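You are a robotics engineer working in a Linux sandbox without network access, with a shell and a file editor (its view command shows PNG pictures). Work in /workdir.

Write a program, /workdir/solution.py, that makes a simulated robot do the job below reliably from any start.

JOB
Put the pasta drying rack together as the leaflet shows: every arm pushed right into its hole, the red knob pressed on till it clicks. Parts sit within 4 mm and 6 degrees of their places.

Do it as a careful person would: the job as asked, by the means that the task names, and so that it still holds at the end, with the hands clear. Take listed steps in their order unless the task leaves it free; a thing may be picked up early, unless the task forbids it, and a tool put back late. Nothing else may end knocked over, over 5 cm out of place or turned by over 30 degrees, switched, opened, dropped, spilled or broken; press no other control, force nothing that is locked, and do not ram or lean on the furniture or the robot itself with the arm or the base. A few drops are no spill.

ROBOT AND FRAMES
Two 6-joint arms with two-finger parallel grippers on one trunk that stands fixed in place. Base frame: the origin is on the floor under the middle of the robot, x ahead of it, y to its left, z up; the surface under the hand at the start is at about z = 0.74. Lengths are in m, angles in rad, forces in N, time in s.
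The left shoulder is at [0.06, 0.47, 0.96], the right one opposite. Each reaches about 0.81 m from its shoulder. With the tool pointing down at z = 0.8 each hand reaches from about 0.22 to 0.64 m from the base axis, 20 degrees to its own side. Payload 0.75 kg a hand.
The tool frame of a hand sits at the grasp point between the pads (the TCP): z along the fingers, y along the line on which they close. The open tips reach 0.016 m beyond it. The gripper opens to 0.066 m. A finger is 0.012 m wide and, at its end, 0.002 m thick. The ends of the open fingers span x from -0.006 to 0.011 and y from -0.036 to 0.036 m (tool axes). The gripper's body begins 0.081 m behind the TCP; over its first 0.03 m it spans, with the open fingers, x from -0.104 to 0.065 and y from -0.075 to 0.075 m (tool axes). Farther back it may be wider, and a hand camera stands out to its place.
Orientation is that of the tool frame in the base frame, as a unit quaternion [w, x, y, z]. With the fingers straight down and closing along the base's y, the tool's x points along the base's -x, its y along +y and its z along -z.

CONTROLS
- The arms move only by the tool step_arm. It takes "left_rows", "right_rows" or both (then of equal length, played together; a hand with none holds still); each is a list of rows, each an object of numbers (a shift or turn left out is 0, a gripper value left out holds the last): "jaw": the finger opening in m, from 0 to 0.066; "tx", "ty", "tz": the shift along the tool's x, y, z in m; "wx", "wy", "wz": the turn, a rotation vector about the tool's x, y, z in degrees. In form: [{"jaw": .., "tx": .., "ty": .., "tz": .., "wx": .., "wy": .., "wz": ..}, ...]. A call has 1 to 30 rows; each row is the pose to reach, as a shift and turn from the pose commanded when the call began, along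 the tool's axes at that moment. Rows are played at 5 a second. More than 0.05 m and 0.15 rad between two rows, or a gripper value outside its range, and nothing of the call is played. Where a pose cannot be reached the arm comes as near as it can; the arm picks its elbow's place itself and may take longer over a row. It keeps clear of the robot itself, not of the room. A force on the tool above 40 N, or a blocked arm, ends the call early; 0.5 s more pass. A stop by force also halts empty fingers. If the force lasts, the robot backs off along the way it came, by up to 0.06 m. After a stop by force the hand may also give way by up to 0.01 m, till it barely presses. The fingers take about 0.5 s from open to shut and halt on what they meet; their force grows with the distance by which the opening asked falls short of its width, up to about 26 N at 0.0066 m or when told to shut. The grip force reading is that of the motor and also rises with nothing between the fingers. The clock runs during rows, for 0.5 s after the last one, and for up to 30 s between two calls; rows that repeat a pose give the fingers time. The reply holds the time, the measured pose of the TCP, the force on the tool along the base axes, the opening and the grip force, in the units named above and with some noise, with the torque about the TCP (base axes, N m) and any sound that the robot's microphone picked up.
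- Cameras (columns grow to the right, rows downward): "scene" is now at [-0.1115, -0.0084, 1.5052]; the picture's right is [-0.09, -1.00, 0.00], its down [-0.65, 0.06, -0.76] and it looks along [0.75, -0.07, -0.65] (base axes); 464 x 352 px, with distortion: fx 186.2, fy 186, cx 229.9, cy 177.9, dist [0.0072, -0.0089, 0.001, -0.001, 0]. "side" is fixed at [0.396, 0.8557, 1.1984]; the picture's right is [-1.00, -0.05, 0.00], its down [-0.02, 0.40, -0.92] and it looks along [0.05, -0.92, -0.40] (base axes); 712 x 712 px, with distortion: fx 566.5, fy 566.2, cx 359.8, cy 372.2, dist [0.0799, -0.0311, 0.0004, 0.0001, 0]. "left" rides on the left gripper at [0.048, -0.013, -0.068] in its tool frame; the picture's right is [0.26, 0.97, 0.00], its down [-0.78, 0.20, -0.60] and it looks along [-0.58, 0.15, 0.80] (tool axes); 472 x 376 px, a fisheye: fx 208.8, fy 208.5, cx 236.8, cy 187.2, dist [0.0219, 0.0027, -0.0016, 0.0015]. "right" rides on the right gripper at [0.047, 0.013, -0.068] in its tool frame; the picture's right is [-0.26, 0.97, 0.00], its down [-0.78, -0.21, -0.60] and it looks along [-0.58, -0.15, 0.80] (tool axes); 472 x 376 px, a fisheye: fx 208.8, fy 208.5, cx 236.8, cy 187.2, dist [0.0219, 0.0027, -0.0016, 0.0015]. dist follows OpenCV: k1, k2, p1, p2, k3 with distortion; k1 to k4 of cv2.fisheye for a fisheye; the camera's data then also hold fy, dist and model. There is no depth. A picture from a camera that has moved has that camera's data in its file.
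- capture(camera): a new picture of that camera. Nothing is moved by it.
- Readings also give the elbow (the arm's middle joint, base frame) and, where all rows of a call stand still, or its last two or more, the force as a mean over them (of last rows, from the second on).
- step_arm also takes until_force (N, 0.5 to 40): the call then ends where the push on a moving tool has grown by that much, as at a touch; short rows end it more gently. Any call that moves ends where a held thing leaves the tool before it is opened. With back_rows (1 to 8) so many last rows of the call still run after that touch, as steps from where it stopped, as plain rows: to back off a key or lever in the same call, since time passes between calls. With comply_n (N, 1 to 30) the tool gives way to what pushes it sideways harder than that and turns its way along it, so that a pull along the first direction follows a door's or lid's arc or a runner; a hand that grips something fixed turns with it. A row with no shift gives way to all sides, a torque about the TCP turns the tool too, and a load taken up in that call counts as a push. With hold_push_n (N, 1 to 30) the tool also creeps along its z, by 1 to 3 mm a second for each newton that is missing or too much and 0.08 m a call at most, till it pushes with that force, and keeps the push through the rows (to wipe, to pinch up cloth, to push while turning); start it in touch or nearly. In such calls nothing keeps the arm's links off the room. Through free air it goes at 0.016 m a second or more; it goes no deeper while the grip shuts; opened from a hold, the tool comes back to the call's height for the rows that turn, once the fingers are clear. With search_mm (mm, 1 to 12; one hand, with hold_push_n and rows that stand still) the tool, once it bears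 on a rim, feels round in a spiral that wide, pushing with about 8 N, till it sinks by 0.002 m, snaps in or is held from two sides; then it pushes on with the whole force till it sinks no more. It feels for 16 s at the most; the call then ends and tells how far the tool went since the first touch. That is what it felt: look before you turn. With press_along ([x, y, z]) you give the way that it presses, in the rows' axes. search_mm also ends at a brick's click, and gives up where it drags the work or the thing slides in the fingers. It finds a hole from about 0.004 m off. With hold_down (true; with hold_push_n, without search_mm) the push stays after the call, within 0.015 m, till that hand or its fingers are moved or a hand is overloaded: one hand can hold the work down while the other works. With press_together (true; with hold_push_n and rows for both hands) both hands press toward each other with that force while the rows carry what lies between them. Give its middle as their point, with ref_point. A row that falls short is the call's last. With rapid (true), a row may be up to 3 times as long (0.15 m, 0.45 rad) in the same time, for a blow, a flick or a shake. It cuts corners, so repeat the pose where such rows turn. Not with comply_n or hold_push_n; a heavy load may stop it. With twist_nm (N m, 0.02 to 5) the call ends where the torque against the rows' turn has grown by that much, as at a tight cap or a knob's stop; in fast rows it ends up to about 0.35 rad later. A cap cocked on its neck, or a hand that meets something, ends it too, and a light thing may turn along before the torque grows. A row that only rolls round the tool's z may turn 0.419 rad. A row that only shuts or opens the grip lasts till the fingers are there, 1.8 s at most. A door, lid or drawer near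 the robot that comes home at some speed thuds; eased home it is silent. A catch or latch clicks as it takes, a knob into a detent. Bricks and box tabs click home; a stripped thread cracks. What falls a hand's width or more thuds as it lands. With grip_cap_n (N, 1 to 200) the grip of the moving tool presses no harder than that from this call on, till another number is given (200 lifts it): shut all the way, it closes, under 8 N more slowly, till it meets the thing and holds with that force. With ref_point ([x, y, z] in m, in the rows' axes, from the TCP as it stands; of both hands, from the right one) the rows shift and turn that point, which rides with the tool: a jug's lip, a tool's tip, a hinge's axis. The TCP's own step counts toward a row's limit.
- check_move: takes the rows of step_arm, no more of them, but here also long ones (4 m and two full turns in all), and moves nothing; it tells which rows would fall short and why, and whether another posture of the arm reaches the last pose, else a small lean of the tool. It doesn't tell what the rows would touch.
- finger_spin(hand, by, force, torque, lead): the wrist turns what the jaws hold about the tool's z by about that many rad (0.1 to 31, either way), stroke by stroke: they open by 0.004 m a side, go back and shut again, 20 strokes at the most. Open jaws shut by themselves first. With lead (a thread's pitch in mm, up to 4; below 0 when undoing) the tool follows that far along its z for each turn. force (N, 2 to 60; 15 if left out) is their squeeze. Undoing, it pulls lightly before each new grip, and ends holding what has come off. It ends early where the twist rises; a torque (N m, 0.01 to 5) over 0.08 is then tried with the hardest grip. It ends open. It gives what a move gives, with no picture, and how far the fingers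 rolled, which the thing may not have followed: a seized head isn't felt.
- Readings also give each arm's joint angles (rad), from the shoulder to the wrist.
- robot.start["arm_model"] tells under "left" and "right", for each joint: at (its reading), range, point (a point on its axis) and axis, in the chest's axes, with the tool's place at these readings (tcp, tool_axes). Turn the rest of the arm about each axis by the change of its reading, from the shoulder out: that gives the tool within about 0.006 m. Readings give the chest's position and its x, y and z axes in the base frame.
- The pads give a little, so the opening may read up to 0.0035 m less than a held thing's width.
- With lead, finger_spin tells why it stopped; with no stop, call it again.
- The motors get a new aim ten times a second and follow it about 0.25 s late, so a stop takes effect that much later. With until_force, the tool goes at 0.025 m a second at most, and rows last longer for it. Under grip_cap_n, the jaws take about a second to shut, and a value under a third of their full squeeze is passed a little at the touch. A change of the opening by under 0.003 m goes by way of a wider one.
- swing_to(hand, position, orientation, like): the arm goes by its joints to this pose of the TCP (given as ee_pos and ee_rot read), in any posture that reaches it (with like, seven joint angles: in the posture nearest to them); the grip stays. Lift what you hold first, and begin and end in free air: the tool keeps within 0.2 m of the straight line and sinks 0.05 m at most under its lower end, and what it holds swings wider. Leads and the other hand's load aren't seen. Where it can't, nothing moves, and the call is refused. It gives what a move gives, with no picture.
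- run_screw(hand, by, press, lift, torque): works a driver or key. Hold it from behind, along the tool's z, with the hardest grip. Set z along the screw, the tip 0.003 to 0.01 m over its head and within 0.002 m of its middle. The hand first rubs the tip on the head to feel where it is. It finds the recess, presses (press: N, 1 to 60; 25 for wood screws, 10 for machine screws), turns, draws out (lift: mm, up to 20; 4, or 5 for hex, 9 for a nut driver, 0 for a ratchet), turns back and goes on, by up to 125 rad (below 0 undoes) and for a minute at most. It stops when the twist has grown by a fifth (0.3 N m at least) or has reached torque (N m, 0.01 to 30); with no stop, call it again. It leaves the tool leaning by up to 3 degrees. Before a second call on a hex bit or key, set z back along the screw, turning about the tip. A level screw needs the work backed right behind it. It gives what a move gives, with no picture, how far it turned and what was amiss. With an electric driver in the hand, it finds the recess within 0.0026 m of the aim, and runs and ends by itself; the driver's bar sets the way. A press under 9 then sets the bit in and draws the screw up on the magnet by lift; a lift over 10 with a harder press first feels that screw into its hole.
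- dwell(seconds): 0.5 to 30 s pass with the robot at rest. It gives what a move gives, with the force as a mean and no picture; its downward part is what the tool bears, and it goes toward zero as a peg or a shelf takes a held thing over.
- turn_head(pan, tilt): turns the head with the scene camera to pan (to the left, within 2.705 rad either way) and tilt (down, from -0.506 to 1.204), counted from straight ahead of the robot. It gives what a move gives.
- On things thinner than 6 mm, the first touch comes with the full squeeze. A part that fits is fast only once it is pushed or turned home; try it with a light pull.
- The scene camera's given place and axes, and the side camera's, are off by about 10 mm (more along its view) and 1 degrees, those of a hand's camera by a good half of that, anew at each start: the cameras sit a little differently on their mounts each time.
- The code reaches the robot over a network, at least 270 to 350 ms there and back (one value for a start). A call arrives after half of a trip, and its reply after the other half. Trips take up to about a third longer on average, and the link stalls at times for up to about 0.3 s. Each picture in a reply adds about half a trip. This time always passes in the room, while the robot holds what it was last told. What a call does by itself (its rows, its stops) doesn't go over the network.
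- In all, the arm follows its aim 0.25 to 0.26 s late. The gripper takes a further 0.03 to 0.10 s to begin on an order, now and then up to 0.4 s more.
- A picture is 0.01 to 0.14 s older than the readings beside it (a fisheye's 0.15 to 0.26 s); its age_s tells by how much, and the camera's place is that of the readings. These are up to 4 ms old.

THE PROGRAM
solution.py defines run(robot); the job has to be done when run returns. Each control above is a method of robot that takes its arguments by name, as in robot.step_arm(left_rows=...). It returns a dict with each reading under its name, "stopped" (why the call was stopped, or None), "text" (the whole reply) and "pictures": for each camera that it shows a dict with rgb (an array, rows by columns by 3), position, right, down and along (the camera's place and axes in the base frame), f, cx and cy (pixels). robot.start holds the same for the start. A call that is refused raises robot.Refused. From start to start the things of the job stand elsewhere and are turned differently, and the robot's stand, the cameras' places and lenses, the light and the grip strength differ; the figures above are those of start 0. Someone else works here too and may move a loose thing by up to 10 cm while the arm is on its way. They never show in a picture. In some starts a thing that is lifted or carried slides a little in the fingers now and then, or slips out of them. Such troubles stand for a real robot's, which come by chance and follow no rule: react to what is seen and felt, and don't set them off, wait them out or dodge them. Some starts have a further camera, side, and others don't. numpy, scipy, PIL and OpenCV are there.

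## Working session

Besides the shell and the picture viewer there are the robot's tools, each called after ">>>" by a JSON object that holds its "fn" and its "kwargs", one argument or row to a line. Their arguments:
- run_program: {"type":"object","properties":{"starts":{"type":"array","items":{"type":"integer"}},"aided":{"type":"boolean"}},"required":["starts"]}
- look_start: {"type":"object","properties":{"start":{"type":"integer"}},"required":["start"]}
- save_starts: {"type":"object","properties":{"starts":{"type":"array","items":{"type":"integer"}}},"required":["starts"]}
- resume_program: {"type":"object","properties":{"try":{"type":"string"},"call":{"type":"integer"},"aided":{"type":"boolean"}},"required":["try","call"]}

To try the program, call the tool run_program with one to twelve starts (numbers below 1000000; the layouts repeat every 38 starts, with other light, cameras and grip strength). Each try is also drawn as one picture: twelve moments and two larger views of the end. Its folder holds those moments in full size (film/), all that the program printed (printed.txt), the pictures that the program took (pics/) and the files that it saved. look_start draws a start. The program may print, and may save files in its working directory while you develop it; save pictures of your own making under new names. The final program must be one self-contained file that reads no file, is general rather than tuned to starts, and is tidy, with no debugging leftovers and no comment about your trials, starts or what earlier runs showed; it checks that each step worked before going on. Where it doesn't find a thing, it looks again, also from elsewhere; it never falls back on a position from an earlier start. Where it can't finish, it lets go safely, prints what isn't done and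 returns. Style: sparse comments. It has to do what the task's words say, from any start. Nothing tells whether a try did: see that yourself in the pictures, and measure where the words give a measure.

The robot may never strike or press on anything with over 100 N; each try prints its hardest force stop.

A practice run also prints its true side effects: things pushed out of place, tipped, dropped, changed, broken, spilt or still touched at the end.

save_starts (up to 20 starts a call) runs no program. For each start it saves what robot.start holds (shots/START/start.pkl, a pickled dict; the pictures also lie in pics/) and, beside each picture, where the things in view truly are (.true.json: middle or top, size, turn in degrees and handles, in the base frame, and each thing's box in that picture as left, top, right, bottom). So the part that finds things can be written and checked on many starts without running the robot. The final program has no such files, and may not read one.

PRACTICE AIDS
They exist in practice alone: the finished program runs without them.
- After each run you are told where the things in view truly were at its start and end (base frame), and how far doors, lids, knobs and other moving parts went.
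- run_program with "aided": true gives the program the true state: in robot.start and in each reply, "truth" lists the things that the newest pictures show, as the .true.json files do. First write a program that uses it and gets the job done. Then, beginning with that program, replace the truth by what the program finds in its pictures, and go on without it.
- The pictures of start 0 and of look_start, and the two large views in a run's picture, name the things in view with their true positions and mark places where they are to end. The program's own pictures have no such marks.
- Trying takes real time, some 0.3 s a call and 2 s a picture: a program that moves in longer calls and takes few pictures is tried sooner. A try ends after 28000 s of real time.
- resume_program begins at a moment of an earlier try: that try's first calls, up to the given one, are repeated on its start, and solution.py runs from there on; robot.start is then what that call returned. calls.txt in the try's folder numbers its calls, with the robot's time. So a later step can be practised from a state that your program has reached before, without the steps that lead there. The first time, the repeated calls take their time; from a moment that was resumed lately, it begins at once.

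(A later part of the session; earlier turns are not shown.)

```bash
cd /workdir && cat src/e_rig.py src/f_joint.py
```

```text
# ---------------------------------------------------------------- driving the robot

OPEN = 0.066


class Trouble(Exception):
    """A step didn't work."""


class Unseen(Trouble):
    """A thing wasn't where it was looked for."""


class Stuck(Trouble):
    """The held part has to be put down and taken anew."""


def friction_band(chain, q):
    """How far each joint rests from its command after a move up, and after a move down."""
    elbow, wrist, T = chain.links(q)
    way = unit(wrist - chain.shoulder - np.outer(wrist[:, 2] - chain.shoulder[2], Z))
    e, w, t = (((p - chain.shoulder) * way).sum(1) for p in (elbow, wrist, T[:, :3, 3]))
    a, b = (e + w + t)[:, None] / 3, ((w + t) / 2 - e)[:, None]
    up = np.array([-1.5, 0, -11, -4, 0.3, -0.8]) + a * [0, 13, 0, 0, 0, 0] + b * [0, 0, 38, 0, 0, 0]
    down = np.array([0.6, 3.6, 3, -1.4, 4.2, 0.2]) + a * [0, 77, 0, 0, 0, 0] + b * [0, 0, 32, 0, 0, 0]
    return up / 1000, down / 1000


def straight(A, B, step=0.01):
    x = gap(A, B)
    n = int(max(norm(x[:3]) / step, norm(x[3:]) / (5 * step))) + 1
    return [A @ twist(x * (k + 1) / n) for k in range(n)]


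class Arm(Chain):
    def __init__(self, rig, side):
        super().__init__(side)
        self.rig, self.side = rig, side
        self.command, self.bias = self.pose, np.zeros(6)
        self.mount = self.camera_fix = None
        self.part = self.held = None

    def reading(self, name):
        return self.rig.state[f"{self.side}_{name}"]

    @property
    def pose(self):
        return frame(self.reading("ee_pos"), Rotation.from_quat(np.roll(self.reading("ee_rot"), -1)).as_matrix())

    @property
    def q(self):
        return np.delete(self.reading("joint angles"), 2)

    @property
    def width(self):
        return self.reading("width")

    @property
    def load(self):
        return placed(self.held, self.part.balls) if self.part else NOTHING

    def balls(self):
        return self.body(self.q, self.width, self.load)[0]

    def play(self, poses, jaw=None, **options):
        rows = []
        for T in poses:
            rows += straight(rows[-1] if rows else self.command, T, 0.028)
        for k in range(0, len(rows), 30):
            shifts = [gap(self.command, T) * np.repeat([1, 1 / DEG], 3) for T in rows[k:k + 30]]
            shifts = [dict(zip(("tx", "ty", "tz", "wx", "wy", "wz"), x.tolist())) for x in shifts]
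            shifts = shifts if jaw is None else [dict(x, jaw=jaw) for x in shifts]
            reply = self.rig.call("step_arm", **{self.side + "_rows": shifts}, **options)
            self.command = rows[k:k + 30][-1]
            if reply["stopped"]:
                self.resync()
                raise Trouble(f"the {self.side} arm was stopped: {reply['stopped']}")

    def lead(self, path, before):
        """The commands that bring the joints to the postures of path in spite of friction and sag."""
        way = np.clip(np.diff(path, axis=0, prepend=before[None]) / 0.001, -1, 1)
        up, down = friction_band(self, path)
        return path - (up + down) / 2 - way * (up - down) / 2 - self.bias

    def exact_q(self):
        path = self.trace([self.pose], self.q)
        return self.q if path is None else path[0]

    def learn(self, q):
        miss = self.exact_q() - q
        if np.abs(miss).max() < 0.1:
            self.bias = np.clip(self.bias + 0.6 * np.clip(miss, -0.02, 0.02), -0.04, 0.04)

    def swing(self, q):
        order = self.lead(q[None], self.q)[0]
        T = self.forward(order)
        reply = self.rig.call("swing_to", hand=self.side, position=T[:3, 3].tolist(), like=np.insert(order, 2, 0).tolist(),
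                              orientation=np.roll(Rotation.from_matrix(T[:3, :3]).as_quat(), 1).tolist())
        self.command = T
        return reply

    def resync(self):
        try:
            self.swing(self.q)
        except Trouble:
            self.command = self.pose

    def slide(self, *poses, step=0.01, free=True, **options):
        """Straight from where the hand is through the poses; free: nothing is touched at the end."""
        line_up = [self.pose]
        for T in poses:
            line_up += straight(line_up[-1], T, step)
        path = self.trace(line_up[1:], self.q)
        if path is None:
            raise Trouble(f"the {self.side} arm can't reach")
        self.play(self.forward(self.lead(path, self.exact_q())), **options)
        if free:
            self.learn(path[-1])

    def settle(self, T, tolerance=0.001, tries=4):
        for _ in range(tries):
            x = gap(self.pose, T)
            if norm(x[:3]) < tolerance and norm(x[3:]) < 15 * tolerance:
                break
            self.slide(T)

    def glide(self, q, **options):
        self.play(self.forward(self.lead(steps(self.q, q), self.q)), **options)

    def rise(self, height=1.1):
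        """Lifts the hand by the shoulder, which takes it straight up at first."""
        path = self.q - np.outer(np.arange(0, 1, 0.02), np.eye(6)[1])
        self.glide(path[np.argmax(self.forward(path)[:, 2, 3] > height)])

    def nudge(self, shift):
        self.play([frame(shift) @ self.command])

    def stages(self, a, b):
        """Splits a joint move so that the tool runs nearly straight in each part."""
        tips = self.forward(np.linspace(a, b, 9))[:, :3, 3]
        if norm(tips - np.linspace(tips[0], tips[-1], 9), axis=1).max() < 0.035 and np.abs(b - a).max() < 2:
            return [b]
        return self.stages(a, (a + b) / 2) + self.stages((a + b) / 2, b)

    def travel(self, goal, jaw=None, ignore=()):
        width = max(self.width, jaw or 0)
        route = find_path(self, self.q, goal, lambda q: self.rig.room(self, q, width, self.load, ignore))
        if route is None:
            raise Trouble(f"no clear way for the {self.side} arm")
        for a, b in zip(route, route[1:]):
            for q in self.stages(a, b):
                try:
                    stopped = self.swing(q)["stopped"]
                except Trouble:
                    stopped = self.glide(q)
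                if stopped or np.abs(self.q - q).max() > 0.25:
                    self.resync()
                    raise Trouble(f"the {self.side} arm was stopped on its way: {stopped}")
        self.learn(goal)
        if jaw is not None and abs(jaw - self.width) > 0.002:
            self.grip(jaw)

    def grip(self, jaw):
        self.play([self.command] * 2, jaw)

    def look(self):
        view = View(self.rig.picture(self.side))
        view.pose = view.pose @ self.camera_fix
        view.tool = view.pose @ inv(self.mount)
        return view.without(finger_hulls(view.tool, self.width))

    def calibrate(self):
        """Finds how the camera truly sits on the hand from the outline of the open fingers."""
        view = View(self.rig.picture(self.side))
        fit = view.search(fingers_shape(self.width), self.pose, spread(0.006, 0.008, view.eye(self.pose)), 4000)
        if fit.share < 0.65:
            return False
        self.mount = inv(fit.pose) @ view.pose
        self.camera_fix = inv(view.pose) @ self.pose @ self.mount
        return True


class Rig:
    def __init__(self, robot):
        self.robot, self.state = robot, robot.start
        self.left, self.right = Arm(self, "left"), Arm(self, "right")
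        self.arms = self.left, self.right
        self.bodies, self.slabs, self.snaps = {}, [], 0

    def call(self, name, **arguments):
        try:
            reply = getattr(self.robot, name)(**arguments)
        except self.robot.Refused as refusal:
            raise Trouble(f"{name} was refused: {refusal}")
        self.snaps += any(word in str(reply.get("heard")) for word in ("snap", "click"))
        if "left_ee_pos" in reply:
            self.state = reply
        return reply

    def picture(self, camera):
        return self.call("capture", camera=camera)["pictures"][camera]

    def other(self, arm):
        return self.left if arm is self.right else self.right

    def room(self, arm, q, width, load=NOTHING, ignore=()):
        """How clear the arm is of the table, the things and the other arm in each posture."""
        bodies = arm.body(q, width, load)
        things = [balls for name, balls in self.bodies.items() if name not in ignore]
        things += [] if "other arm" in ignore else [self.other(arm).balls()]
        x, z, r = bodies[..., 0], bodies[..., 2], bodies[..., 3]
        room = np.minimum(spacing(bodies, np.vstack(things + [NOTHING])), z - r - TABLE)
        for T, half in self.slabs:
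            P = apply(inv(T), bodies[..., :3])
            outside = np.dstack([np.abs(P[..., :2]) - half, P[..., 2]])
            room = np.minimum(room, norm(outside.clip(0), axis=2) - r)
        trunk = np.maximum(x - 0.17, z - 0.92) - r
        return np.minimum(room, trunk).min(1)


# ---------------------------------------------------------------- fitting one part into another

@dataclass(eq=False)
class Part:
    name: str
    shape: object
    sunk_shape: object
    balls: np.ndarray
    width: float
    jaw: float
    tip: np.ndarray  # the end that goes in first, with z pointing the way in
    depth: float
    slant: float  # how far askew it may enter


DOWN = turn(X * np.pi)
POST = Part("post", post_shape, lambda eye: post_shape(eye, tenon=False), rod(Z * 0.02, Z * 0.228, 0.021),
            2 * POST_R, OPEN, DOWN, TENON_LENGTH, 1.8 * DEG)
DOWEL = Part("arm", dowel_shape, lambda eye: dowel_shape(eye, sunk=0.032), rod(-Z * 0.069, Z * 0.069, 0.0065),
             2 * DOWEL_R, 0.042, frame(Z * DOWEL_HALF), HOLE_DEPTH, 1.4 * DEG)
KNOB = Part("knob", knob_shape, lambda eye: knob_shape(eye, peg=False), np.array([[0, 0, 0.027, 0.0185], [0, 0, 0.005, 0.007]]),
            0.035, OPEN, DOWN, PEG_LENGTH, 2.5 * DEG)
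DITHER = np.array([[0, 0], [0, 0], [1, 0], [-1, 0], [0, 1], [0, -1]]) * 0.0015


def locate(view, shape, T, cov, what, wide=False):
    fit = view.search(shape, T, cov) if wide else view.follow(shape, T, cov)
    if fit.share < 0.45:
        raise Unseen(f"the {what} wasn't seen where it should be")
    return fit


def felt(arm):
    """Looks how the held part sits in the fingers, where it may have slid or swung."""
    view, A = arm.look(), adjoint(inv(arm.held))
    guess = view.tool @ arm.held
    fit = locate(view, arm.part.shape, guess, A @ spread([0.004, 0.001, 0.004], [0.02, 0.1, 0.02]) @ A.T, "held " + arm.part.name)
    arm.held = inv(view.tool) @ (fit.pose if arm.part is POST else respun(fit.pose, guess))
    return view, fit


class Joint:
    """A held part on its way into a hole of the site, with the other hand looking on from the side."""

    def __init__(self, arm, watcher, shape, site, seen, hole):
        self.arm, self.watcher, self.part = arm, watcher, arm.part
        self.shape, self.seen, self.hole = shape, seen, hole
        self.target, self.tip = site @ hole, arm.held @ arm.part.tip

    def offset(self):
        """The tip's pose in the hole's frame, by the arm's readings."""
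        return inv(self.target) @ self.arm.pose @ self.tip

    def compare(self, view, site, part):
        tip = part.pose @ self.part.tip
        offset = inv(site.pose @ self.hole) @ tip
        A, B, ray = adjoint(inv(tip) @ site.pose), adjoint(inv(self.part.tip)), np.r_[view.eye(tip), 0, 0, 0]
        cov = A @ inv(site.info) @ A.T + B @ inv(part.info) @ B.T + np.outer(ray, ray) * 0.012 ** 2
        return offset if self.part is POST else respun(offset, np.eye(4)), cov + spread(0.0003, 0.004)

    def covering(self, T):
        return [shell(placed(T, self.part.balls))] + list(finger_hulls(T @ inv(self.arm.held), self.arm.width))

    def side_view(self, shape, shift, wide=False):
        view = self.watcher.look()
        guess = self.seen @ self.hole @ self.offset() @ inv(self.part.tip)
        cover, pivot = self.covering(guess), self.part.tip[:3, 3]
        site = locate(view.without(cover), self.shape, self.seen, spread(0.003, 0.02), "hole")
        part = locate(view.without(cover[1:]), shape, guess, spread(shift, 8 * shift, pivot), self.part.name, wide)
        return view, site, part

    def own_view(self, view, part, offset):
        guess = part.pose @ self.part.tip @ inv(offset) @ inv(self.hole)
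        cov = spread(0.004, 0.04, self.hole[:3, 3])
        try:
            return [self.compare(view, locate(view.without(self.covering(part.pose)[:1]), self.shape, guess, cov, "hole"), part)]
        except Unseen:
            return []

    def measure(self, wide=False):
        before = self.arm.held
        own = felt(self.arm) if wide or self.part is not POST else None
        self.tip = self.arm.held @ inv(before) @ self.tip
        view, site, part = self.side_view(self.part.shape, 0.009 if wide else 0.003, wide)
        self.seen, estimates = site.pose, [self.compare(view, site, part)]
        if self.part is not POST:
            estimates += self.own_view(*own, estimates[0][0])
        self.tip = inv(self.arm.pose) @ self.target @ fuse(estimates)

    def progress(self):
        """How deep the tip is in, and how far the hole has given way."""
        view, site, part = self.side_view(self.part.sunk_shape, 0.003)
        offset = self.compare(view, site, part)[0]
        give = (inv(self.seen @ self.hole) @ site.pose @ self.hole)[2, 3]
        return (offset[2, 3] if norm(offset[:2, 3]) < 0.006 else 0), give

    def stand_off(self, distance):
        self.arm.slide(self.target @ frame(-Z * distance) @ inv(self.tip))

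    def creep(self, aside, advance):
        self.arm.nudge(self.target[:3, :3] @ np.r_[0.8 * (aside - self.offset()[:2, 3]), advance])

    def push(self, distance):
        n = int(abs(distance) / 0.004) + 1
        self.arm.play([frame(self.target[:3, 2] * distance * (k + 1) / n) @ self.arm.command for k in range(n)])

    def align(self):
        for k in range(5):
            self.stand_off(0.013)
            self.measure()
            x = gap(frame(-Z * 0.013), self.offset())
            if norm(x[:3]) < 0.005 and norm(x[3:]) < self.part.slant * (1 + k / 4):
                return
        raise Trouble(f"the {self.part.name} wouldn't line up")

    def enter(self):
        """Gets the tip a little way into the hole."""
        self.measure(wide=True)
        for aside in DITHER:
            self.align()
            for k in range(7):
                x = self.offset()[:3, 3]
                if x[2] > -0.005 and norm(x[:2] - aside) < 0.0007:
                    break
                self.creep(aside, np.clip(0.6 * (-0.003 - x[2]), -0.003, 0.004))
            for _ in range(3):
                self.creep(aside, 0.004)
            depth, give = self.progress()
            if 0.0025 < depth <= 0.006:
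                self.push(0.005)
                depth, give = self.progress()
            if depth > 0.006:
                return depth
        self.stand_off(0.03)
        raise Trouble(f"the {self.part.name} wouldn't go in")

    def drive(self, depth):
        """Pushes on until the part bottoms, or the rack gives way instead."""
        self.push(self.part.depth - depth + 0.003)
        for _ in range(4):
            before, (depth, give) = depth, self.progress()
            if depth > self.part.depth - 0.0015 and (give > 0.0015 or self.part is POST) or give > 0.012 or depth < before + 0.0005:
                break
            self.push(0.004)
        return depth, give
```

```bash
cd /workdir && cat src/g_job.py src/z_run.py
```

```text
# ---------------------------------------------------------------- the job

BOARD_TOP, FOOT_TOP = TABLE + BOARD_HEIGHT, TABLE + FOOT_HEIGHT
SEAT = frame(-Z * TENON_LENGTH)
FACING = {"left": 112.5 * DEG, "right": -112.5 * DEG}


@dataclass
class Spot:
    """Where a part seems to be, with the free height under the place to grip it."""
    name: str
    pose: np.ndarray
    under: float


def grasps(part, spot):
    """Ways to take the part, as cost, the part's pose, and the tool's pose in the part's frame."""
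    standing = spot.pose[2, 2] > 0.9
    if part is DOWEL:
        ends, height, roll, angles = (np.eye(4), DOWN), -0.005, np.pi, (45, 55, 65)
    else:
        height = 0.028 if part is KNOB else 0.2 if standing else 0.15
        ends, roll, angles = (np.eye(4),), 0, (145, 135, 125, 155, 115) if standing else (125, 115, 135, 105)
    for end, (rank, angle) in itertools.product(ends, enumerate(angles)):
        T = spot.pose @ end
        for way in np.arange(24) * 15 * DEG if standing else [heading(-T[2])]:
            G = frame(Z * height) @ turn(Z * way) @ turn(Y * angle * DEG) @ turn(Z * roll)
            across, _, along = np.abs((T @ G)[2, :3])
            short = max(0.014 - (spot.under - 0.0005 - 0.005 * across) / max(along, 0.3), 0.005 * (part is KNOB))
            yield 0.1 * rank, T, G @ frame(-PAD - Z * min(short, 0.012))


def entry(part, H, G):
    return [H @ frame(Z * d) @ inv(part.tip) @ G for d in (-0.035, 0, part.depth + 0.012)]


def vantage(target, azimuth, elevation, distance):
    """The tool's pose that shows target just clear of the fingertips."""
    R = aim(azimuth, elevation + 19 * DEG)
    return frame(target - distance * aim(azimuth, elevation)[:, 2], R) @ frame([-0.048, 0, 0.068])


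class Job(Rig):
    def __init__(self, robot):
        super().__init__(robot)
        self.skew, self.foot, self.rack, self.count = np.zeros(3), None, None, 0
        self.spots, self.empty = {}, []

    def holder(self):
        return next((arm for arm in self.arms if arm.part), None)

    def park(self):
        for arm in sorted(self.arms, key=lambda arm: -arm.pose[2, 3]):
            T = frame(np.array([0.33, -0.44, 1.13]) * arm.flip, aim(0, 55 * DEG))
            if norm(gap(arm.pose, T)[:3]) > 0.03:
                arm.travel(arm.inverse(T)[0][0, 0])

    def prepare(self):
        for arm in self.arms:
            arm.rise()
        self.park()
        self.call("turn_head", pan=0, tilt=0.85)
        for arm in self.arms:
            arm.grip(OPEN)
            if not arm.calibrate():
                raise Trouble(f"the {arm.side} camera doesn't show its fingers")

    # -------------------------------------------------------- looking

    def survey(self):
        """Finds where everything is, roughly, from the head camera."""
        self.park()
        view = View(self.picture("scene"))
        view.pose = frame(self.skew) @ view.pose
        scene = Overview(view)
        feet = scene.scan("foot", FOOT_STENCIL, stances(FOOT_TOP, 87, 3), 0.4)
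        if not feet:
            raise Unseen("the foot wasn't found")
        self.foot = feet[0][1]
        boards = [T for _, T in scene.scan("board", BOARD_STENCIL, stances(BOARD_TOP, 357, 3), 0.75, 0.17)[:2]]
        rungs = [B @ T for B in boards for T in RUNGS if scene.rate("board", RUNG_STENCIL, B @ T) > 0.25]
        knobs = scene.scan("knob", KNOB_STENCIL, stances(TABLE + 0.006), 0.35)
        posts = [] if self.rack is not None else scene.scan("wood", POST_STENCIL, stances(TABLE + 0.003), 0.45)
        self.spots = {DOWEL: [Spot(f"arm {k}", T, 0.018) for k, T in enumerate(rungs)],
                      KNOB: [Spot(f"knob {k}", T, 0.028) for k, (_, T) in enumerate(knobs)],
                      POST: [Spot(f"post {k}", T, 0.2) for k, (_, T) in enumerate(posts)]}
        self.slabs = [(self.foot, (FOOT_HALF, FOOT_HALF))] + [(T, (0.155, 0.095)) for T in boards]
        self.bodies = {}
        for part, spots in self.spots.items():
            spots[:] = [] if self.holder() and self.holder().part is part and part is not DOWEL else spots
            spots.sort(key=lambda spot: sum(norm(spot.pose[:3, 3] - p) < 0.025 for p in self.empty))
            self.bodies.update({spot.name: placed(spot.pose, part.balls) for spot in spots[:8 if part is DOWEL else 1]})
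        if self.rack is not None:
            shift = np.r_[self.foot[:2, 3] - self.rack[:2, 3], 0]
            self.note_rack(frame(shift) @ self.rack if norm(shift) > 0.02 else self.rack)

    def note_rack(self, T):
        self.rack = T
        arms = [placed(H, rod(Z * 0.005, -Z * 0.117, 0.007)) for H in HOLES[:self.count]]
        self.bodies["rack"] = placed(T, np.vstack([POST.balls] + arms))

    def rack_shape(self, eye):
        return rack_shape(eye, self.count)

    def see_rack(self, arm, yaw=0.06):
        view = arm.look()
        fit = locate(view, self.rack_shape, self.rack, view.doubt(self.rack, 0.008, yaw), "rack", True)
        self.note_rack(view.upright(fit.pose, FOOT_TOP - TENON_LENGTH))
        return fit.pose

    def recognise(self, view, part, spot):
        T = spot.pose
        if part is POST:
            T = locate(view, plain_post_shape, T, view.doubt(T, 0.02), "post", True).pose
            cov = spread(0.003, [0.02, 0.02, 0.15], Z * 0.2)
            fit = best_fit(view.refine(post_shape, T @ turn(Z * a), cov) for a in np.arange(30) * 12 * DEG)
            return locate(view, post_shape, fit.pose, cov, "post").pose
        shape = (lambda eye: dowel_shape(eye, -1)) if part is DOWEL else part.shape
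        return respun(locate(view, shape, T, view.doubt(T, 0.012, 0.05), part.name, True).pose, T)

    def watch(self, arm, target, azimuth, elevation, distance, keep_off=NOTHING):
        """Takes the camera as near to the wanted view of target as it can get with room to spare."""
        changes = lattice(np.arange(-60, 61, 10) * DEG, np.arange(0, 41, 10) * DEG, (0, 0.02, 0.04))
        poses = [[vantage(target, azimuth + a, elevation + e, distance + d)] for a, e, d in changes]
        q, ease = (np.concatenate(x) for x in zip(arm.ease(poses, 0), arm.ease(poses, 1)))
        q, cost = q[ease > 0.04, 0], (np.tile(np.abs(changes) @ [1, 1.2, 8], 2) - ease)[ease > 0.04]
        self.bodies["other hand"] = keep_off
        try:
            room = self.room(arm, q, OPEN, ignore=("other arm",)) if len(q) else np.zeros(0)
            if not (room > 0.012).any():
                raise Trouble(f"the {arm.side} hand has nowhere to look from")
            cost += 60 * (0.03 - room).clip(0) + 100 * (room <= 0.012) + 0.04 * np.abs(q - arm.q).sum(1)
        finally:
            del self.bodies["other hand"]
        arm.travel(q[cost.argmin()], OPEN)

    # -------------------------------------------------------- taking and leaving

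    def entries(self, arm, part, G, holes):
        """For each way into a hole: its cost, and the postures along it."""
        q, ease = arm.ease([entry(part, H, G) for _, H in holes])
        return np.array([c for c, _ in holes]) - 3 * ease + 0.15 * np.abs(q[:, 1, 3]) + 100 * (ease < 0.04), q

    def plan(self, arm, part, spot, holes):
        """The best grasp that the arm can reach and also bring to a hole: cost, part's pose, grasp, posture before it."""
        options = list(grasps(part, spot))
        q, ease = arm.ease([[T @ G @ frame(-Z * 0.04), T @ G, frame(Z * 0.07) @ T @ G] for _, T, G in options])
        best = (100,)
        for k in np.flatnonzero(ease > 0.04):
            cost, T, G = options[k]
            cost += self.entries(arm, part, G, holes)[0].min() - 3 * ease[k] + 0.15 * abs(q[k, 1, 3])
            if cost < best[0]:
                room = self.room(arm, q[k], part.jaw, ignore=(spot.name, "other arm")).min()
                cost += 60 * max(0.004 - room, 0) + 100 * (room < -0.012)
                best = min(best, (cost, T, G, q[k, 0]), key=lambda option: option[0])
        return best

    def close_on(self, arm, part, shape, T, G):
        """Homes in on the part from a little way off, and grips it."""
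        for back in (0.015, 0):
            view = arm.look()
            pose = locate(view, shape, T, view.doubt(T, 0.002), part.name, back > 0).pose
            T = pose if part is POST else respun(pose, T)
            arm.slide(T @ G @ frame(-Z * back))
        arm.settle(T @ G, 0.0015, 3)
        held = inv(arm.pose) @ T
        arm.grip(part.width + 0.007)
        arm.grip(0)
        if not -0.006 < arm.width - part.width < 0.002:
            self.let_go(arm, part)
            raise Trouble(f"the fingers missed the {part.name}")
        return frame(-Y * apply(held, G[:3, 3] * Z)[1]) @ held

    def fetch(self, arm, part, spot, holes):
        cost, T, G, q = self.plan(arm, part, spot, holes)
        above = [arm.trace([T @ G @ frame(-Z * 0.07), frame(Z * up) @ T @ G @ frame(-Z * back)], q)
                 for up, back in ((0.05, 0.1), (0.02, 0.1), (0.02, 0.07))]
        arm.travel(next((path[-1] for path in above if path is not None), q), part.jaw)
        try:
            spot = Spot(spot.name, self.recognise(arm.look(), part, spot), spot.under)
        except Unseen:
            self.empty.append(spot.pose[:3, 3])
            raise
        self.bodies[spot.name] = placed(spot.pose, part.balls)
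        best = self.plan(arm, part, spot, holes)
        if best[0] > 50:
            raise Trouble(f"the {part.name} is out of reach")
        _, T, G, q = best
        arm.travel(q)
        arm.held = self.close_on(arm, part, (lambda eye: dowel_shape(eye, -1)) if part is DOWEL else part.shape, T, G)
        arm.part = part
        del self.bodies[spot.name]
        arm.slide(frame(Z * 0.07) @ arm.pose)

    def fetch_any(self, part, holes):
        if not self.spots[part]:
            raise Unseen(f"the {part.name} wasn't found")
        spot = self.spots[part][0]
        cost, arm = min(((self.plan(arm, part, spot, holes)[0], arm) for arm in self.arms), key=lambda option: option[0])
        if cost > 50:
            self.empty.append(spot.pose[:3, 3])
            raise Trouble(f"the {part.name} is out of reach")
        self.fetch(arm, part, spot, holes)
        return arm

    def let_go(self, arm, part):
        arm.slide(arm.pose, free=False)
        arm.part = None
        arm.grip(min(part.width + 0.007, OPEN))
        arm.grip(part.jaw)
        arm.slide(arm.pose @ frame(-Z * 0.05))

    # -------------------------------------------------------- the steps

    def bring(self, arm, holes, see, side, elevation, distance):
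        """Sets up the other hand to watch, then carries the held part to the hole."""
        watcher, part = self.other(arm), arm.part
        seen = site = None
        for _ in range(4):
            options = holes()
            cost, q = self.entries(arm, part, inv(arm.held), options)
            k = cost.argmin()
            if cost[k] > 50:
                raise Stuck(f"the {part.name} can't be brought to its hole like this")
            H = options[k][1]
            if seen is not None and norm(gap(H, before)[:3]) < 0.015 and norm(gap(H, before)[3:]) < 0.3:
                break
            before, hand = H, arm.forward(q[k, 0])
            target = apply(H, -Z * (0.04 if part is DOWEL else 0.0))
            self.watch(watcher, target, heading(hand[:3, 2]) + side * arm.flip[1] * -1, elevation, distance,
                       np.vstack(arm.body(q[k], arm.width, arm.load)))
            site, seen = see(watcher)
        arm.travel(q[k, 0])
        return watcher, site, seen, inv(site) @ H

    def see_foot(self, arm):
        view = arm.look()
        fit = locate(view, foot_shape, self.foot, view.doubt(self.foot, 0.02, 0.07), "foot", True)
        foot = view.upright(fit.pose, FOOT_TOP)
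        self.skew, self.foot = self.skew + foot[:3, 3] - self.foot[:3, 3], foot
        return foot, fit.pose

    def sockets(self):
        """The four ways the post fits the foot; those that face the first hole to a hand cost least."""
        return [(0.4 * min(abs(wrap(heading((self.foot @ Q)[:, 0]) - way)) for way in FACING.values()), self.foot @ Q @ DOWN)
                for Q in QUARTERS]

    def set_post(self):
        self.survey()
        arm = self.holder() or self.fetch_any(POST, self.sockets())
        watcher, site, seen, hole = self.bring(arm, self.sockets, self.see_foot, 100 * DEG, 35 * DEG, 0.165)
        joint = Joint(arm, watcher, foot_shape, site, seen, hole)
        joint.drive(joint.enter())
        self.let_go(arm, POST)
        self.note_rack(site @ hole @ DOWN @ SEAT)
        view, seat = watcher.look(), joint.seen @ hole @ DOWN @ SEAT
        x = gap(seat, locate(view, self.rack_shape, seat, spread(0.005, 0.04), "post", True).pose)
        if abs(x[2]) > 0.004 or norm(x[:2]) > 0.007:
            self.rack = None
            raise Trouble("the post isn't down in the foot")

    def turn_rack(self, angle):
        """Turns the rack by the top of its post, by as much of the angle as one stroke allows."""
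        options, tracks, centre = [], [], frame(self.rack[:3, 3])
        for share, (rank, pitch), way in itertools.product((1, 0.7, 0.5, 0.3), enumerate((50, 40, 60)), np.arange(24) * 15 * DEG):
            G, stroke = frame(Z * 0.232, aim(way, pitch * DEG)) @ frame(-PAD), angle * share + np.sign(angle) * 5 * DEG
            track = [self.rack @ turn(Z * a) @ G for a in np.linspace(0, stroke, 9)]
            tracks.append([frame(Z * 0.02) @ track[0] @ frame(-Z * 0.06)] + track + [track[-1] @ frame(-Z * 0.05)])
            options.append((2 * (1 - share) + 0.1 * rank, G, stroke))
        choices = []
        for arm in self.arms:
            q, ease = arm.ease(tracks)
            choices += [(options[k][0] - 2 * ease[k] + 0.1 * np.abs(q[k, :, 3]).max(), arm, q[k, 0], *options[k][1:])
                        for k in np.flatnonzero(ease > 0.1)]
        if not choices:
            raise Trouble("the rack is out of reach")
        _, arm, q, G, stroke = min(choices, key=lambda choice: choice[0])
        arm.travel(q, OPEN)
        T = self.see_rack(arm)
        arm.slide(T @ G @ frame(-Z * 0.035))
        self.close_on(arm, POST, self.rack_shape, T, G)
        start, centre = arm.pose, frame(apply(arm.pose, PAD))
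        try:
            arm.slide(*[centre @ turn(Z * a) @ inv(centre) @ start for a in np.linspace(0, stroke, 30)[1:]], free=False)
        finally:
            made = rotvec(arm.pose @ inv(start))[2]
            self.note_rack(self.rack @ turn(Z * np.sign(made) * max(abs(made) - 4 * DEG, 0)))
            self.let_go(arm, POST)
        self.see_rack(arm, 0.12)

    def needed_turn(self, arm, i):
        """How far to turn the rack so that the arm can work at hole i."""
        G = next(grasps(DOWEL, Spot("", frame(R=aim(0, 0)), 1)))[2]
        off = wrap(FACING[arm.side] - heading(-(self.rack @ HOLES[i])[:, 2]))
        angles = np.r_[0, off + np.arange(-40, 41, 5) * DEG]
        ease = arm.ease([entry(DOWEL, self.rack @ turn(Z * a) @ HOLES[i], G) for a in angles])[1]
        if abs(off) < 28 * DEG and ease[0] > 0.1:
            return 0
        near = np.minimum(np.minimum(ease[1:-2], ease[2:-1]), ease[3:])
        return angles[2:-1][np.argmax(near - 0.25 * np.abs(angles[2:-1] - off))]

    def face(self, arm, i):
        for _ in range(6):
            angle = self.needed_turn(arm, i)
            if not angle:
                return
            self.turn_rack(angle)
            self.park()
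        raise Trouble("the rack wouldn't turn")

    def fetch_dowel(self, i):
        options = []
        for arm in self.arms:
            angle = self.needed_turn(arm, i)
            holes = [(0, self.rack @ turn(Z * angle) @ HOLES[i])]
            for spot in self.spots[DOWEL]:
                tried = sum(norm(spot.pose[:3, 3] - p) < 0.025 for p in self.empty)
                options.append((self.plan(arm, DOWEL, spot, holes)[0] + abs(angle) + 3 * tried, arm, spot))
        cost, arm, spot = min(options, key=lambda option: option[0], default=(100, None, None))
        if cost > 50:
            raise Unseen("no arm was found within reach")
        self.face(arm, i)
        self.fetch(arm, DOWEL, spot, [(0, self.rack @ HOLES[i])])
        return arm

    def gauge(self, view, rack, i):
        """How deep arm i sits in its hole; None if it doesn't show."""
        H, cov = rack @ HOLES[i], spread([0.001, 0.001, 0.002], 0.025, Z * 0.05)
        fit = best_fit(view.refine(DOWEL.sunk_shape, H @ frame(Z * (d - DOWEL_HALF)), cov) for d in np.arange(0.003, 0.034, 0.003))
        return (apply(inv(H) @ fit.pose, Z * DOWEL_HALF)[2], fit.pose) if fit.share > 0.45 else (None, None)

    def set_dowel(self, i):
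        self.survey()
        arm = self.holder() or self.fetch_dowel(i)

        def see(watcher):
            seen = self.see_rack(watcher)
            return self.rack, seen

        watcher, site, seen, hole = self.bring(arm, lambda: [(0, self.rack @ HOLES[i])], see, 80 * DEG, 15 * DEG, 0.15)
        joint = Joint(arm, watcher, lambda eye: rack_shape(eye, i), site, seen, hole)
        depth, give = joint.drive(joint.enter())
        self.count = i + 1
        self.note_rack(self.rack)
        self.let_go(arm, DOWEL)
        for eye in (watcher, arm):
            view = eye.look()
            fit = locate(view, self.rack_shape, self.rack, view.doubt(self.rack, 0.005, 0.04), "rack", True)
            self.gauge(view, fit.pose, i)
            if eye is watcher:
                self.note_rack(view.upright(fit.pose, FOOT_TOP - TENON_LENGTH))

    def crowns(self):
        return [(0, self.rack @ frame(Z * POST_LENGTH) @ turn(Z * a) @ DOWN) for a in np.arange(24) * 15 * DEG]

    def set_knob(self):
        self.survey()
        arm = self.holder() or self.fetch_any(KNOB, self.crowns())

        def see(watcher):
            seen = self.see_rack(watcher)
            return self.rack, seen

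        watcher, site, seen, hole = self.bring(arm, self.crowns, see, 105 * DEG, 15 * DEG, 0.145)
        joint, snaps = Joint(arm, watcher, self.rack_shape, site, seen, hole), self.snaps
        joint.enter()
        for force in (4, 8, 14, 22):
            if self.snaps == snaps:
                self.call("step_arm", **{arm.side + "_rows": [{}] * 10}, hold_push_n=force, press_along=(-arm.command[2, :3]).tolist())
        arm.resync()
        self.let_go(arm, KNOB)
        if self.snaps == snaps:
            raise Trouble("the knob didn't click")

    # -------------------------------------------------------- carrying on after trouble

    def recover(self):
        for arm in self.arms:
            if arm.part and arm.width < arm.part.width - 0.007:
                arm.part = None
            try:
                if not arm.part:
                    arm.grip(max(arm.width, 0.042))
                arm.slide(frame(Z * 0.03) @ arm.pose @ frame(-Z * 0.03))
            except Trouble:
                continue

    def attempt(self, step, *arguments):
        for left in range(5, -1, -1):
            try:
                return step(*arguments)
            except Trouble:
                if not left:
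                    raise
                self.recover()

    def assemble(self):
        self.attempt(self.prepare)
        self.attempt(self.set_post)
        for i in range(8):
            self.attempt(self.set_dowel, i)
        self.attempt(self.set_knob)
        self.attempt(self.park)


def run(robot):
    Job(robot).assemble()
```

```bash
cd /workdir && cat exp/dev.py tools/dv.py; cat runs/035_start30/dev.txt | cut -c1-220
```

```text
import pickle,time,traceback,sys
np.set_printoptions(precision=4, suppress=True, linewidth=200)
LOG=[]; NOTES=[]; DEV=open('dev.txt','w'); T0=time.time(); ROB=[None]; JOB=[None]
def say(*a): print('%4d'%(len(LOG)-1),*a,file=DEV,flush=True)
class Logged:
    def __init__(s,r):
        s._r=r; s.start=r.start; s.Refused=r.Refused; LOG.append(('start',{},r.start)); s.truth=r.start.get('truth') or []; ROB[0]=s; s.known={}; s.watch()
    def watch(s):
        for n in ('rack foot','rack post','top knob'):
            for t in s.thing(n):
                c=np.array(t['centre'])
                if n in s.known and norm(c-s.known[n])>0.02 and c[2]<0.88 and (n!='top knob' or c[2]<.78): say('MOVED',n,s.known[n],c,t['tilt'])
                s.known[n]=c
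    def __getattr__(s,n):
        f=getattr(s._r,n)
        def g(**k):
            try: o=f(**k)
            except s.Refused as e: say("REFUSED",n,e); raise
            LOG.append((n,k,o))
            if o.get('pictures') and 'truth' in o: s.truth=o['truth']; s.watch()
            ex=[l for l in o['text'].split('\n') if not l.startswith(('t:','left_','right_','chest','head','taken','left joints allow','right joints allow','every row'))]
            if ex: say('NOTE',n,ex)
            return o
        return g
    def thing(s,n): return [t for t in s.truth if t['name']==n]
def mm(x): return (np.asarray(x)*np.repeat([1000,1/DEG],3)[:len(x)]).round(1)
def tr(n):
    return [(t['centre'],t['yaw'],t['tilt']) for t in ROB[0].thing(n) if n!='drying arm' or t['centre'][2]>.8]
def true_depths():
    r=ROB[0]; p=r.thing('rack post'); f=r.known.get('rack foot')
    if not p or f is None: return None
    c=np.array(p[0]['centre']); out={}
    for t in r.thing('drying arm'):
        d=np.array(t['centre'])
        if d[2]>.83:
            ax=c+(c-f)*[1,1,0]*(d[2]-c[2])/0.105; i=int(round((d[2]-0.8505)/0.01662)); out[i]=round(1000*(0.095-norm((d-ax)[:2])),1)
    return dict(sorted((k,float(v)) for k,v in out.items()))
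def hook(cls,name,after=None,before=None):
    f=getattr(cls,name) if cls else globals()[name]
    def g(*a,**k):
        if before: before(*a,**k)
        o=f(*a,**k)
        if after: after(o,*a,**k)
        return o
    setattr(cls,name,g) if cls else globals().__setitem__(name,g)
_vi=View.__init__
def _init(s,*a,**k): _vi(s,*a,**k); s.call=len(LOG)-1
View.__init__=_init
def keep(view,shape,fit,tag): NOTES.append(dict(call=view.call,tag=tag,share=fit.share,T=fit.pose,cam=view.pose,uv=np.float32(view.project(apply(fit.pose,shape(view.eye(fit.pose))[:,:3])))))
_loc=locate
def locate(view,shape,T,cov,what,wide=False):
    fit=view.search(shape,T,cov) if wide else view.follow(shape,T,cov)
    keep(view,shape,fit,what); NOTES[-1].update(prior=T,cov=cov,free=np.packbits(view.free>0.5))
    if wide or fit.share<0.6: say('   see',what,'%.2f'%fit.share,mm(gap(T,fit.pose)))
    class V:
        search=follow=staticmethod(lambda *a:fit)
    return _loc(V,shape,T,cov,what,wide)
hook(Joint,'compare',lambda o,s,v,a,b:say('     cmp %.2f %.2f'%(a.share,b.share),mm(gap(np.eye(4),o[0])),'sd',mm(np.sqrt(np.diag(o[1])))[:5],'read',mm(gap(np.eye(4),s.offset()))[:5]))
hook(Joint,'progress',lambda o,s:say('   progress',mm(np.array(o)),true_depths() if s.part is DOWEL else tr({POST:'rack post',KNOB:'top knob'}[s.part]),[t[2] for t in tr('rack post')]))
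hook(Joint,'creep',lambda o,s,*a:say('      creep',mm(s.offset()[:3,3])))
hook(Job,'survey',lambda o,s:say('SURVEY t=%d real=%d'%(s.state['t'],time.time()-T0),'foot',s.foot[:2,3],tr('rack foot'),{p.name:len(v) for p,v in s.spots.items()},true_depths()))
hook(Job,'close_on',lambda o,s,arm,part,*a:say('  gripped',arm.side,part.name,arm.width,mm(gap(a[-1],inv(o)))))
hook(Job,'turn_rack',lambda o,s,a:say('  turned',s.rack[:2,3],'%.0f'%(heading(s.rack[:,0])/DEG),tr('rack post'),tr('rack foot')),lambda s,a:say('TURN %.0f'%(a/DEG),'%.0f'%(heading(s.rack[:,0])/DEG),tr('rack post')))
def _g(o,s,view,rack,i):
    say('  gauge',i,None if o[0] is None else '%.1f'%(1000*o[0]),true_depths())
    if o[0] is not None: keep(view,DOWEL.sunk_shape,Fit(o[1],0,1,0),'gauge')
hook(Job,'gauge',_g)
hook(Job,'recover',None,lambda s:(say('TROUBLE',repr(sys.exc_info()[1]),[(f.name,f.lineno) for f in traceback.extract_tb(sys.exc_info()[2])][1:]),print(len(LOG)-1,sys.exc_info()[1])))
def _a(s,step,*a):
    JOB[0]=s; say('STEP',step.__name__,a)
    st={k:v for k,v in s.__dict__.items() if k in KEEP}; st['arms']=[{k:v for k,v in arm.__dict__.items() if k in('command','bias','mount','camera_fix')} for arm in s.arms]
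    STATES[len(LOG)-1]=pickle.dumps((step.__name__,a,st))
STATES={}; KEEP=('skew','foot','rack','count','empty')
hook(Job,'attempt',None,_a)
def main(r): Job(r).assemble()
def run(robot):
    try: main(Logged(robot))
    except Exception: traceback.print_exc(file=sys.stdout,limit=-3)
    finally:
        say('END real=%d'%(time.time()-T0)); pickle.dump(LOG,open('log.pkl','wb')); pickle.dump(NOTES,open('notes.pkl','wb')); pickle.dump(STATES,open('states.pkl','wb'))
import sys,glob,pickle,json,time
sys.path.insert(0,'/workdir/tools')
for f in sorted(glob.glob('/workdir/src/[a-y]_*.py')): exec(compile(open(f).read(),f,'exec'))
np.set_printoptions(precision=4, suppress=True, linewidth=170)
import cam
def q2R(q): return Rotation.from_quat([q[1],q[2],q[3],q[0]]).as_matrix()
def tool(o,h): return frame(o[h+'_ee_pos'],q2R(o[h+'_ee_rot']))
def load(run): return pickle.load(open(glob.glob(f'/workdir/runs/{run}*/log.pkl')[0],'rb'))
def shots(L,c):
    last=None
    for i,l in enumerate(L):
        n,o=l[0],l[2]
        if 'left_ee_pos' in o: last=o
        if n=='capture' and c in o['pictures']: yield i,o['pictures'][c],last,o.get('truth')
def draw(v,items,sc=2,gamma=1):
    im=cv2.resize((255*(v.rgb[...,::-1]/255)**gamma*(0.7+0.3*v.free[...,None])).astype(np.uint8),None,fx=sc,fy=sc,interpolation=cv2.INTER_CUBIC)
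    for (shape,T),c in zip(items,[(255,0,0),(0,255,0),(255,255,0),(255,0,255),(0,0,255)]*9):
        for u in v.project(apply(T,shape(v.eye(T))[:,:3])): cv2.circle(im,tuple(int(a) for a in np.clip((u+0.5)*sc,-1e4,1e4)),1,c,-1)
    return im
def crop(im,c,half,sc):
    c=np.clip((np.array(c)+.5)*sc,0,[im.shape[1],im.shape[0]]).astype(int); return cv2.copyMakeBorder(im,half,half,half,half,0)[c[1]:c[1]+2*half,c[0]:c[0]+2*half]
def sheet(ims,cols,out='/workdir/tmp/a.png',labels=None):
    h=max(i.shape[0] for i in ims); w=max(i.shape[1] for i in ims); S=np.zeros(((len(ims)+cols-1)//cols*h,cols*w,3),np.uint8)
    for k,im in enumerate(ims):
        im=im.copy()
        if labels: cv2.putText(im,str(labels[k]),(3,14),0,0.5,(0,255,0),1)
        S[k//cols*h:k//cols*h+im.shape[0],k%cols*w:k%cols*w+im.shape[1]]=im
    cv2.imwrite(out,S)
def bundle(items,mk,g0,gs,iters=6,scale=None,reaches=(2,2)):
    # items: [view,T,cov,prior,arg]; mk(g,arg)->shape ; shared parameters g
    g=np.array(g0,float); gs=np.array(gs,float); n=len(g)
    for it in range(iters):
        Hs=np.diag(gs**-2.); bs=(g0-g)/gs**2; sh=[]
        for I in items:
            v,T,cov,prior,arg=I; f=v.refine(mk(g,arg),T,cov,reaches,prior); I[1]=T=f.pose; sh.append(f.share); eye=v.eye(T)
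            E=mk(g,arg)(eye); uv,nr,pol,J=v.linearise(T,E); off,w,seen=v.probe(uv,nr,pol,2); w=w/(1+(off/0.7)**2)**2
            try: Jg=np.stack([((mk(g+np.eye(n)[i]*1e-6,arg)(eye)[:,:3]-E[:,:3])*J[:,:3]).sum(1)/1e-6 for i in range(n)],1)
            except ValueError: continue
            A=np.c_[Jg,J]; H=A.T@(A*w[:,None]); b=A.T@(w*off); H[n:,n:]+=inv(cov)*.5; b[n:]+=inv(cov)*.5@gap(T,prior)
            K=H[:n,n:]@inv(H[n:,n:]); Hs+=H[:n,:n]-K@H[n:,:n]; bs+=b[:n]-K@b[n:]
        g=g+np.linalg.solve(Hs,bs); print(it,'share %.3f'%np.mean(sh),(g*(1000 if scale is None else np.array(scale))).round(2))
    print('sd',(np.sqrt(np.diag(inv(Hs)))*0.3*(1000 if scale is None else np.array(scale))).round(2))
    return g
def notes(run): return pickle.load(open(glob.glob(f'/workdir/runs/{run}*/notes.pkl')[0],'rb'))
def noteview(L,n):
    c=[k for k in L[n['call']][2]['pictures']][0]; v=View(L[n['call']][2]['pictures'][c],n.get('cam'))
    if 'tool' in n:
        v=v.without(finger_hulls(n['tool'],n['width']))
    return v
def commands(L,upto):
    cmd={s:tool(L[0][2],s) for s in ('left','right')}
    for n,k,o in L[:upto+1]:
        if n=='swing_to': cmd[k['hand']]=frame(k['position'],q2R(k['orientation']))
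        for s in cmd:
            if n=='step_arm' and s+'_rows' in k:
                x=k[s+'_rows'][-1]; cmd[s]=cmd[s]@twist(np.array([x.get(a,0) for a in ('tx','ty','tz','wx','wy','wz')])*np.repeat([1,DEG],3))
    return cmd
   0 STEP prepare ()
  10 STEP set_post ()
  11 SURVEY t=14 real=10 foot [0.408 0.044] [([0.433, 0.023, 0.753], -39.0, 0)] {'arm': 8, 'knob': 1, 'post': 2} {}
  14    see post 0.77 [ 42.  -11.1  -4.3   0.6   0.1  -1.2]
  18    see post 0.72 [-2.7 -1.3  2.2 -0.3  1.4 -0. ]
  25   gripped left post 0.0392 [ 0.2  0.   0.3 -0.   0.  -0. ]
  29    see foot 0.87 [ -0.4 -29.9  -2.    2.5   1.2  -0.3]
  31    see foot 0.81 [-1.9  5.4 -0.2  2.7  1.1  0.1]
  35    see post 0.84 [-2.3 -1.1  2.6  0.1 -0.8  2.1]
  35      cmp 0.83 0.84 [  0.1  -1.8 -36.8  -0.2   0.8  -1.7] sd [1.1 1.9 1.2 0.7 0.5] read [  2.   -3.  -34.7  -0.2   0.1]
  37      cmp 0.80 0.84 [  0.6   0.7 -11.6   0.1   0.8  -0.2] sd [1.2 1.8 1.4 0.6 0.5] read [  1.3   0.8 -11.5  -0.1   0.4]
  38       creep [  0.2   0.2 -10.5]
  39       creep [-2.  -0.6 -9.9]
  40       creep [-0.2  0.3 -4.8]
  41       creep [ 0.6  0.1 -0.6]
  42       creep [0.2 0.5 1.2]
  43       creep [0.6 0.2 4.2]
  44      cmp 0.93 0.84 [ 0.2 -0.   4.2  0.5 -0.6 -0.1] sd [1.2 1.9 1.6 0.6 0.5] read [ 0.6  0.2  4.2  0.7 -0. ]
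  44    progress [ 4.2 -0.1] [([0.432, 0.026, 0.882], 141.0, 1)] [1]
  46      cmp 0.93 0.87 [-0.4 -0.5  6.2  0.6 -0.6 -0. ] sd [1.2 1.9 1.6 0.6 0.6] read [-0.5  0.1  6.3  0.7 -0.3]
  46    progress [ 6.2 -0.1] [([0.432, 0.026, 0.88], 141.0, 1)] [1]
  48      cmp 0.90 0.76 [-0.2 -0.3 18.3  0.3 -0.4  0.3] sd [1.2 1.9 1.8 0.6 0.6] read [-2.6  0.6 18.3  0.6 -0.8]
  48    progress [18.3 -0. ] [([0.432, 0.026, 0.868], 141.0, 1)] [1]
  50      cmp 0.95 0.76 [-0.2 -1.  18.6  0.8  0.1  0.3] sd [1.2 2.  1.7 0.6 0.5] read [-7.1  0.7 18.2  0.6 -1.4]
  50    progress [18.6  0.1] [([0.433, 0.025, 0.868], 141.0, 1)] [1]
  55    see post 0.83 [-0.9  0.3  1.1 -0.4 -0.7 -0.3]
  55 STEP set_dowel (0,)
  61 SURVEY t=82 real=63 foot [0.432 0.02 ] [([0.433, 0.023, 0.753], -39.0, 0)] {'arm': 8, 'knob': 1, 'post': 0} {}
  61 TURN -43 141 [([0.433, 0.023, 0.867], 141.0, 0)]
  64    see rack 0.87 [13.2 11.8 -0.5  1.6 -2.5  0.2]
  66    see post 0.79 [-0.7 -2.4  0.4 -0.5 -0.3 -0.1]
  71   gripped right post 0.0392 [ 0.5  0.  -0.8 -0.3  0.1 -0.1]
  77    see rack 0.85 [ 9.1 12.2 -3.2  1.7 -1.7  8.4]
  77   turned [0.4329 0.0219] 106 [([0.428, 0.027, 0.867], 108.0, 0)] [([0.428, 0.027, 0.753], -72.0, 0)]
  82    see arm 0.94 [ 2.   9.8  8.4  1.2 -0.6  0.9]
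  84    see arm 0.87 [-0.9 -3.   0.9 -0.3  0.3 -0.7]
  89   gripped left arm 0.0092 [ 1.2 -0.  -0.2  0.1  0.1 -0.1]
  94    see rack 0.85 [ 2.4 -2.8 -1.4  0.3 -2.  -0.8]
  98    see arm 0.56 [ 24.8   4.  -26.3   7.9  -9.2   0. ]
  98      cmp 0.87 0.56 [  7.6  -1.5 -61.    7.4 -10.    0. ] sd [2.3 7.9 4.7 2.1 0.7] read [ -5.7   5.3 -33.4  -0.7  -0.8]
  98    see hole 0.07 [ 2.1  1.9 -1.4  0.5 -0.5 -0.1]
 101    see arm 0.31 [ 2.4 -0.4  4.3 -0.  -0.3  0. ]
 101 TROUBLE Unseen("the arm wasn't seen where it should be") [('set_dowel', 1381), ('enter', 1012), ('align', 1002), ('measure', 976), ('side_view', 961), ('locate', 1501), ('locate', 921)]
 110 SURVEY t=163 real=128 foot [0.432 0.028] [([0.428, 0.027, 0.753], -72.0, 0)] {'arm': 7, 'knob': 1, 'post': 0} {16: -331.1}
 114    see rack 0.85 [ 5.8  0.8 -1.5  0.2 -2.   0.6]
 118    see arm 0.46 [ 21.5   1.1 -15.6   3.6  -5.    0. ]
 118      cmp 0.84 0.46 [ 12.4  -1.6 -48.8   4.1  -5.6   0. ] sd [3.2 8.3 3.2 2.4 1. ] read [ -2.9   1.8 -32.5   0.4  -0.6]
 118    see hole 0.07 [ 3.4  0.6 -1.4 -0.  -0.8 -0.1]
 121    see arm 0.28 [ 1.5 -0.3  1.9 -0.4 -1.5  0. ]
 121 TROUBLE Unseen("the arm wasn't seen where it should be") [('set_dowel', 1381), ('enter', 1012), ('align', 1002), ('measure', 976), ('side_view', 961), ('locate', 1501), ('locate', 921)]
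 130 SURVEY t=194 real=157 foot [0.432 0.02 ] [([0.431, 0.023, 0.753], -73.0, 0)] {'arm': 7, 'knob': 1, 'post': 0} {16: -336.0}
 134    see rack 0.86 [ 0.5 -0.7 -1.5  0.3 -2.1 -0.3]
 138    see arm 0.43 [ 18.7   7.9  13.2   0.6 -11.4  -0. ]
 138 TROUBLE Unseen("the arm wasn't seen where it should be") [('set_dowel', 1381), ('enter', 1010), ('measure', 976), ('side_view', 961), ('locate', 1501), ('locate', 921)]
 147 SURVEY t=221 real=182 foot [0.432 0.02 ] [([0.431, 0.023, 0.753], -73.0, 0)] {'arm': 7, 'knob': 1, 'post': 0} {16: -334.8}
 151    see rack 0.87 [ 5.7  1.1 -1.5  0.2 -2.1 -0.3]
 155    see arm 0.49 [ 20.   -2.8 -13.6   2.6  -5.9   0. ]
 155      cmp 0.87 0.49 [ 10.5  -3.8 -47.1   3.3  -6.3   0. ] sd [2.9 7.9 3.3 2.3 0.9] read [ -2.3   2.4 -33.    0.8  -0.5]
 155    see hole 0.07 [-0.6  1.6  2.2 -0.2  0.4 -0.2]
 158    see arm 0.31 [ 2.1 -0.4  2.2 -0.6 -2.1  0. ]
 158 TROUBLE Unseen("the arm wasn't seen where it should be") [('set_dowel', 1381), ('enter', 1012), ('align', 1002), ('measure', 976), ('side_view', 961), ('locate', 1501), ('locate', 921)]
 167 SURVEY t=252 real=211 foot [0.432 0.02 ] [([0.431, 0.023, 0.753], -73.0, 0)] {'arm': 7, 'knob': 1, 'post': 0} {16: -334.2}
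 171    see rack 0.86 [ 5.6  0.5 -1.5  0.2 -2.1 -0.2]
 175    see arm 0.48 [ 23.7  -2.9 -13.9   2.4  -6.5  -0. ]
 175      cmp 0.88 0.48 [ 12.2  -1.2 -47.7   2.8  -6.3   0. ] sd [2.9 8.  3.3 2.3 0.9] read [ -3.1   4.4 -33.2   0.2   0.1]
 175    see hole 0.06 [ 1.6  0.8 -0.8  0.2 -0.4 -0.1]
 178    see arm 0.31 [ 2.8 -0.2  2.7 -0.4 -2.  -0. ]
 178 TROUBLE Unseen("the arm wasn't seen where it should be") [('set_dowel', 1381), ('enter', 1012), ('align', 1002), ('measure', 976), ('side_view', 961), ('locate', 1501), ('locate', 921)]
 187 SURVEY t=283 real=246 foot [0.432 0.02 ] [([0.431, 0.023, 0.753], -73.0, 0)] {'arm': 7, 'knob': 1, 'post': 0} {16: -334.2}
 191    see rack 0.86 [ 5.7  0.4 -1.5  0.2 -2.  -0. ]
 195    see arm 0.48 [ 24.4 -10.7 -12.3  -2.   -9.5  -0. ]
 195      cmp 0.84 0.48 [  9.6  -3.4 -46.2  -1.6  -8.9   0. ] sd [2.7 8.3 2.8 2.5 0.9] read [ -2.5   4.6 -32.8   0.3   0.5]
 195    see hole 0.09 [ 7.4  0.  -3.8  0.  -1.9  0. ]
 198    see arm 0.38 [ 1.9 -1.   1.7 -0.8 -1.9  0. ]
 198 END real=264
```

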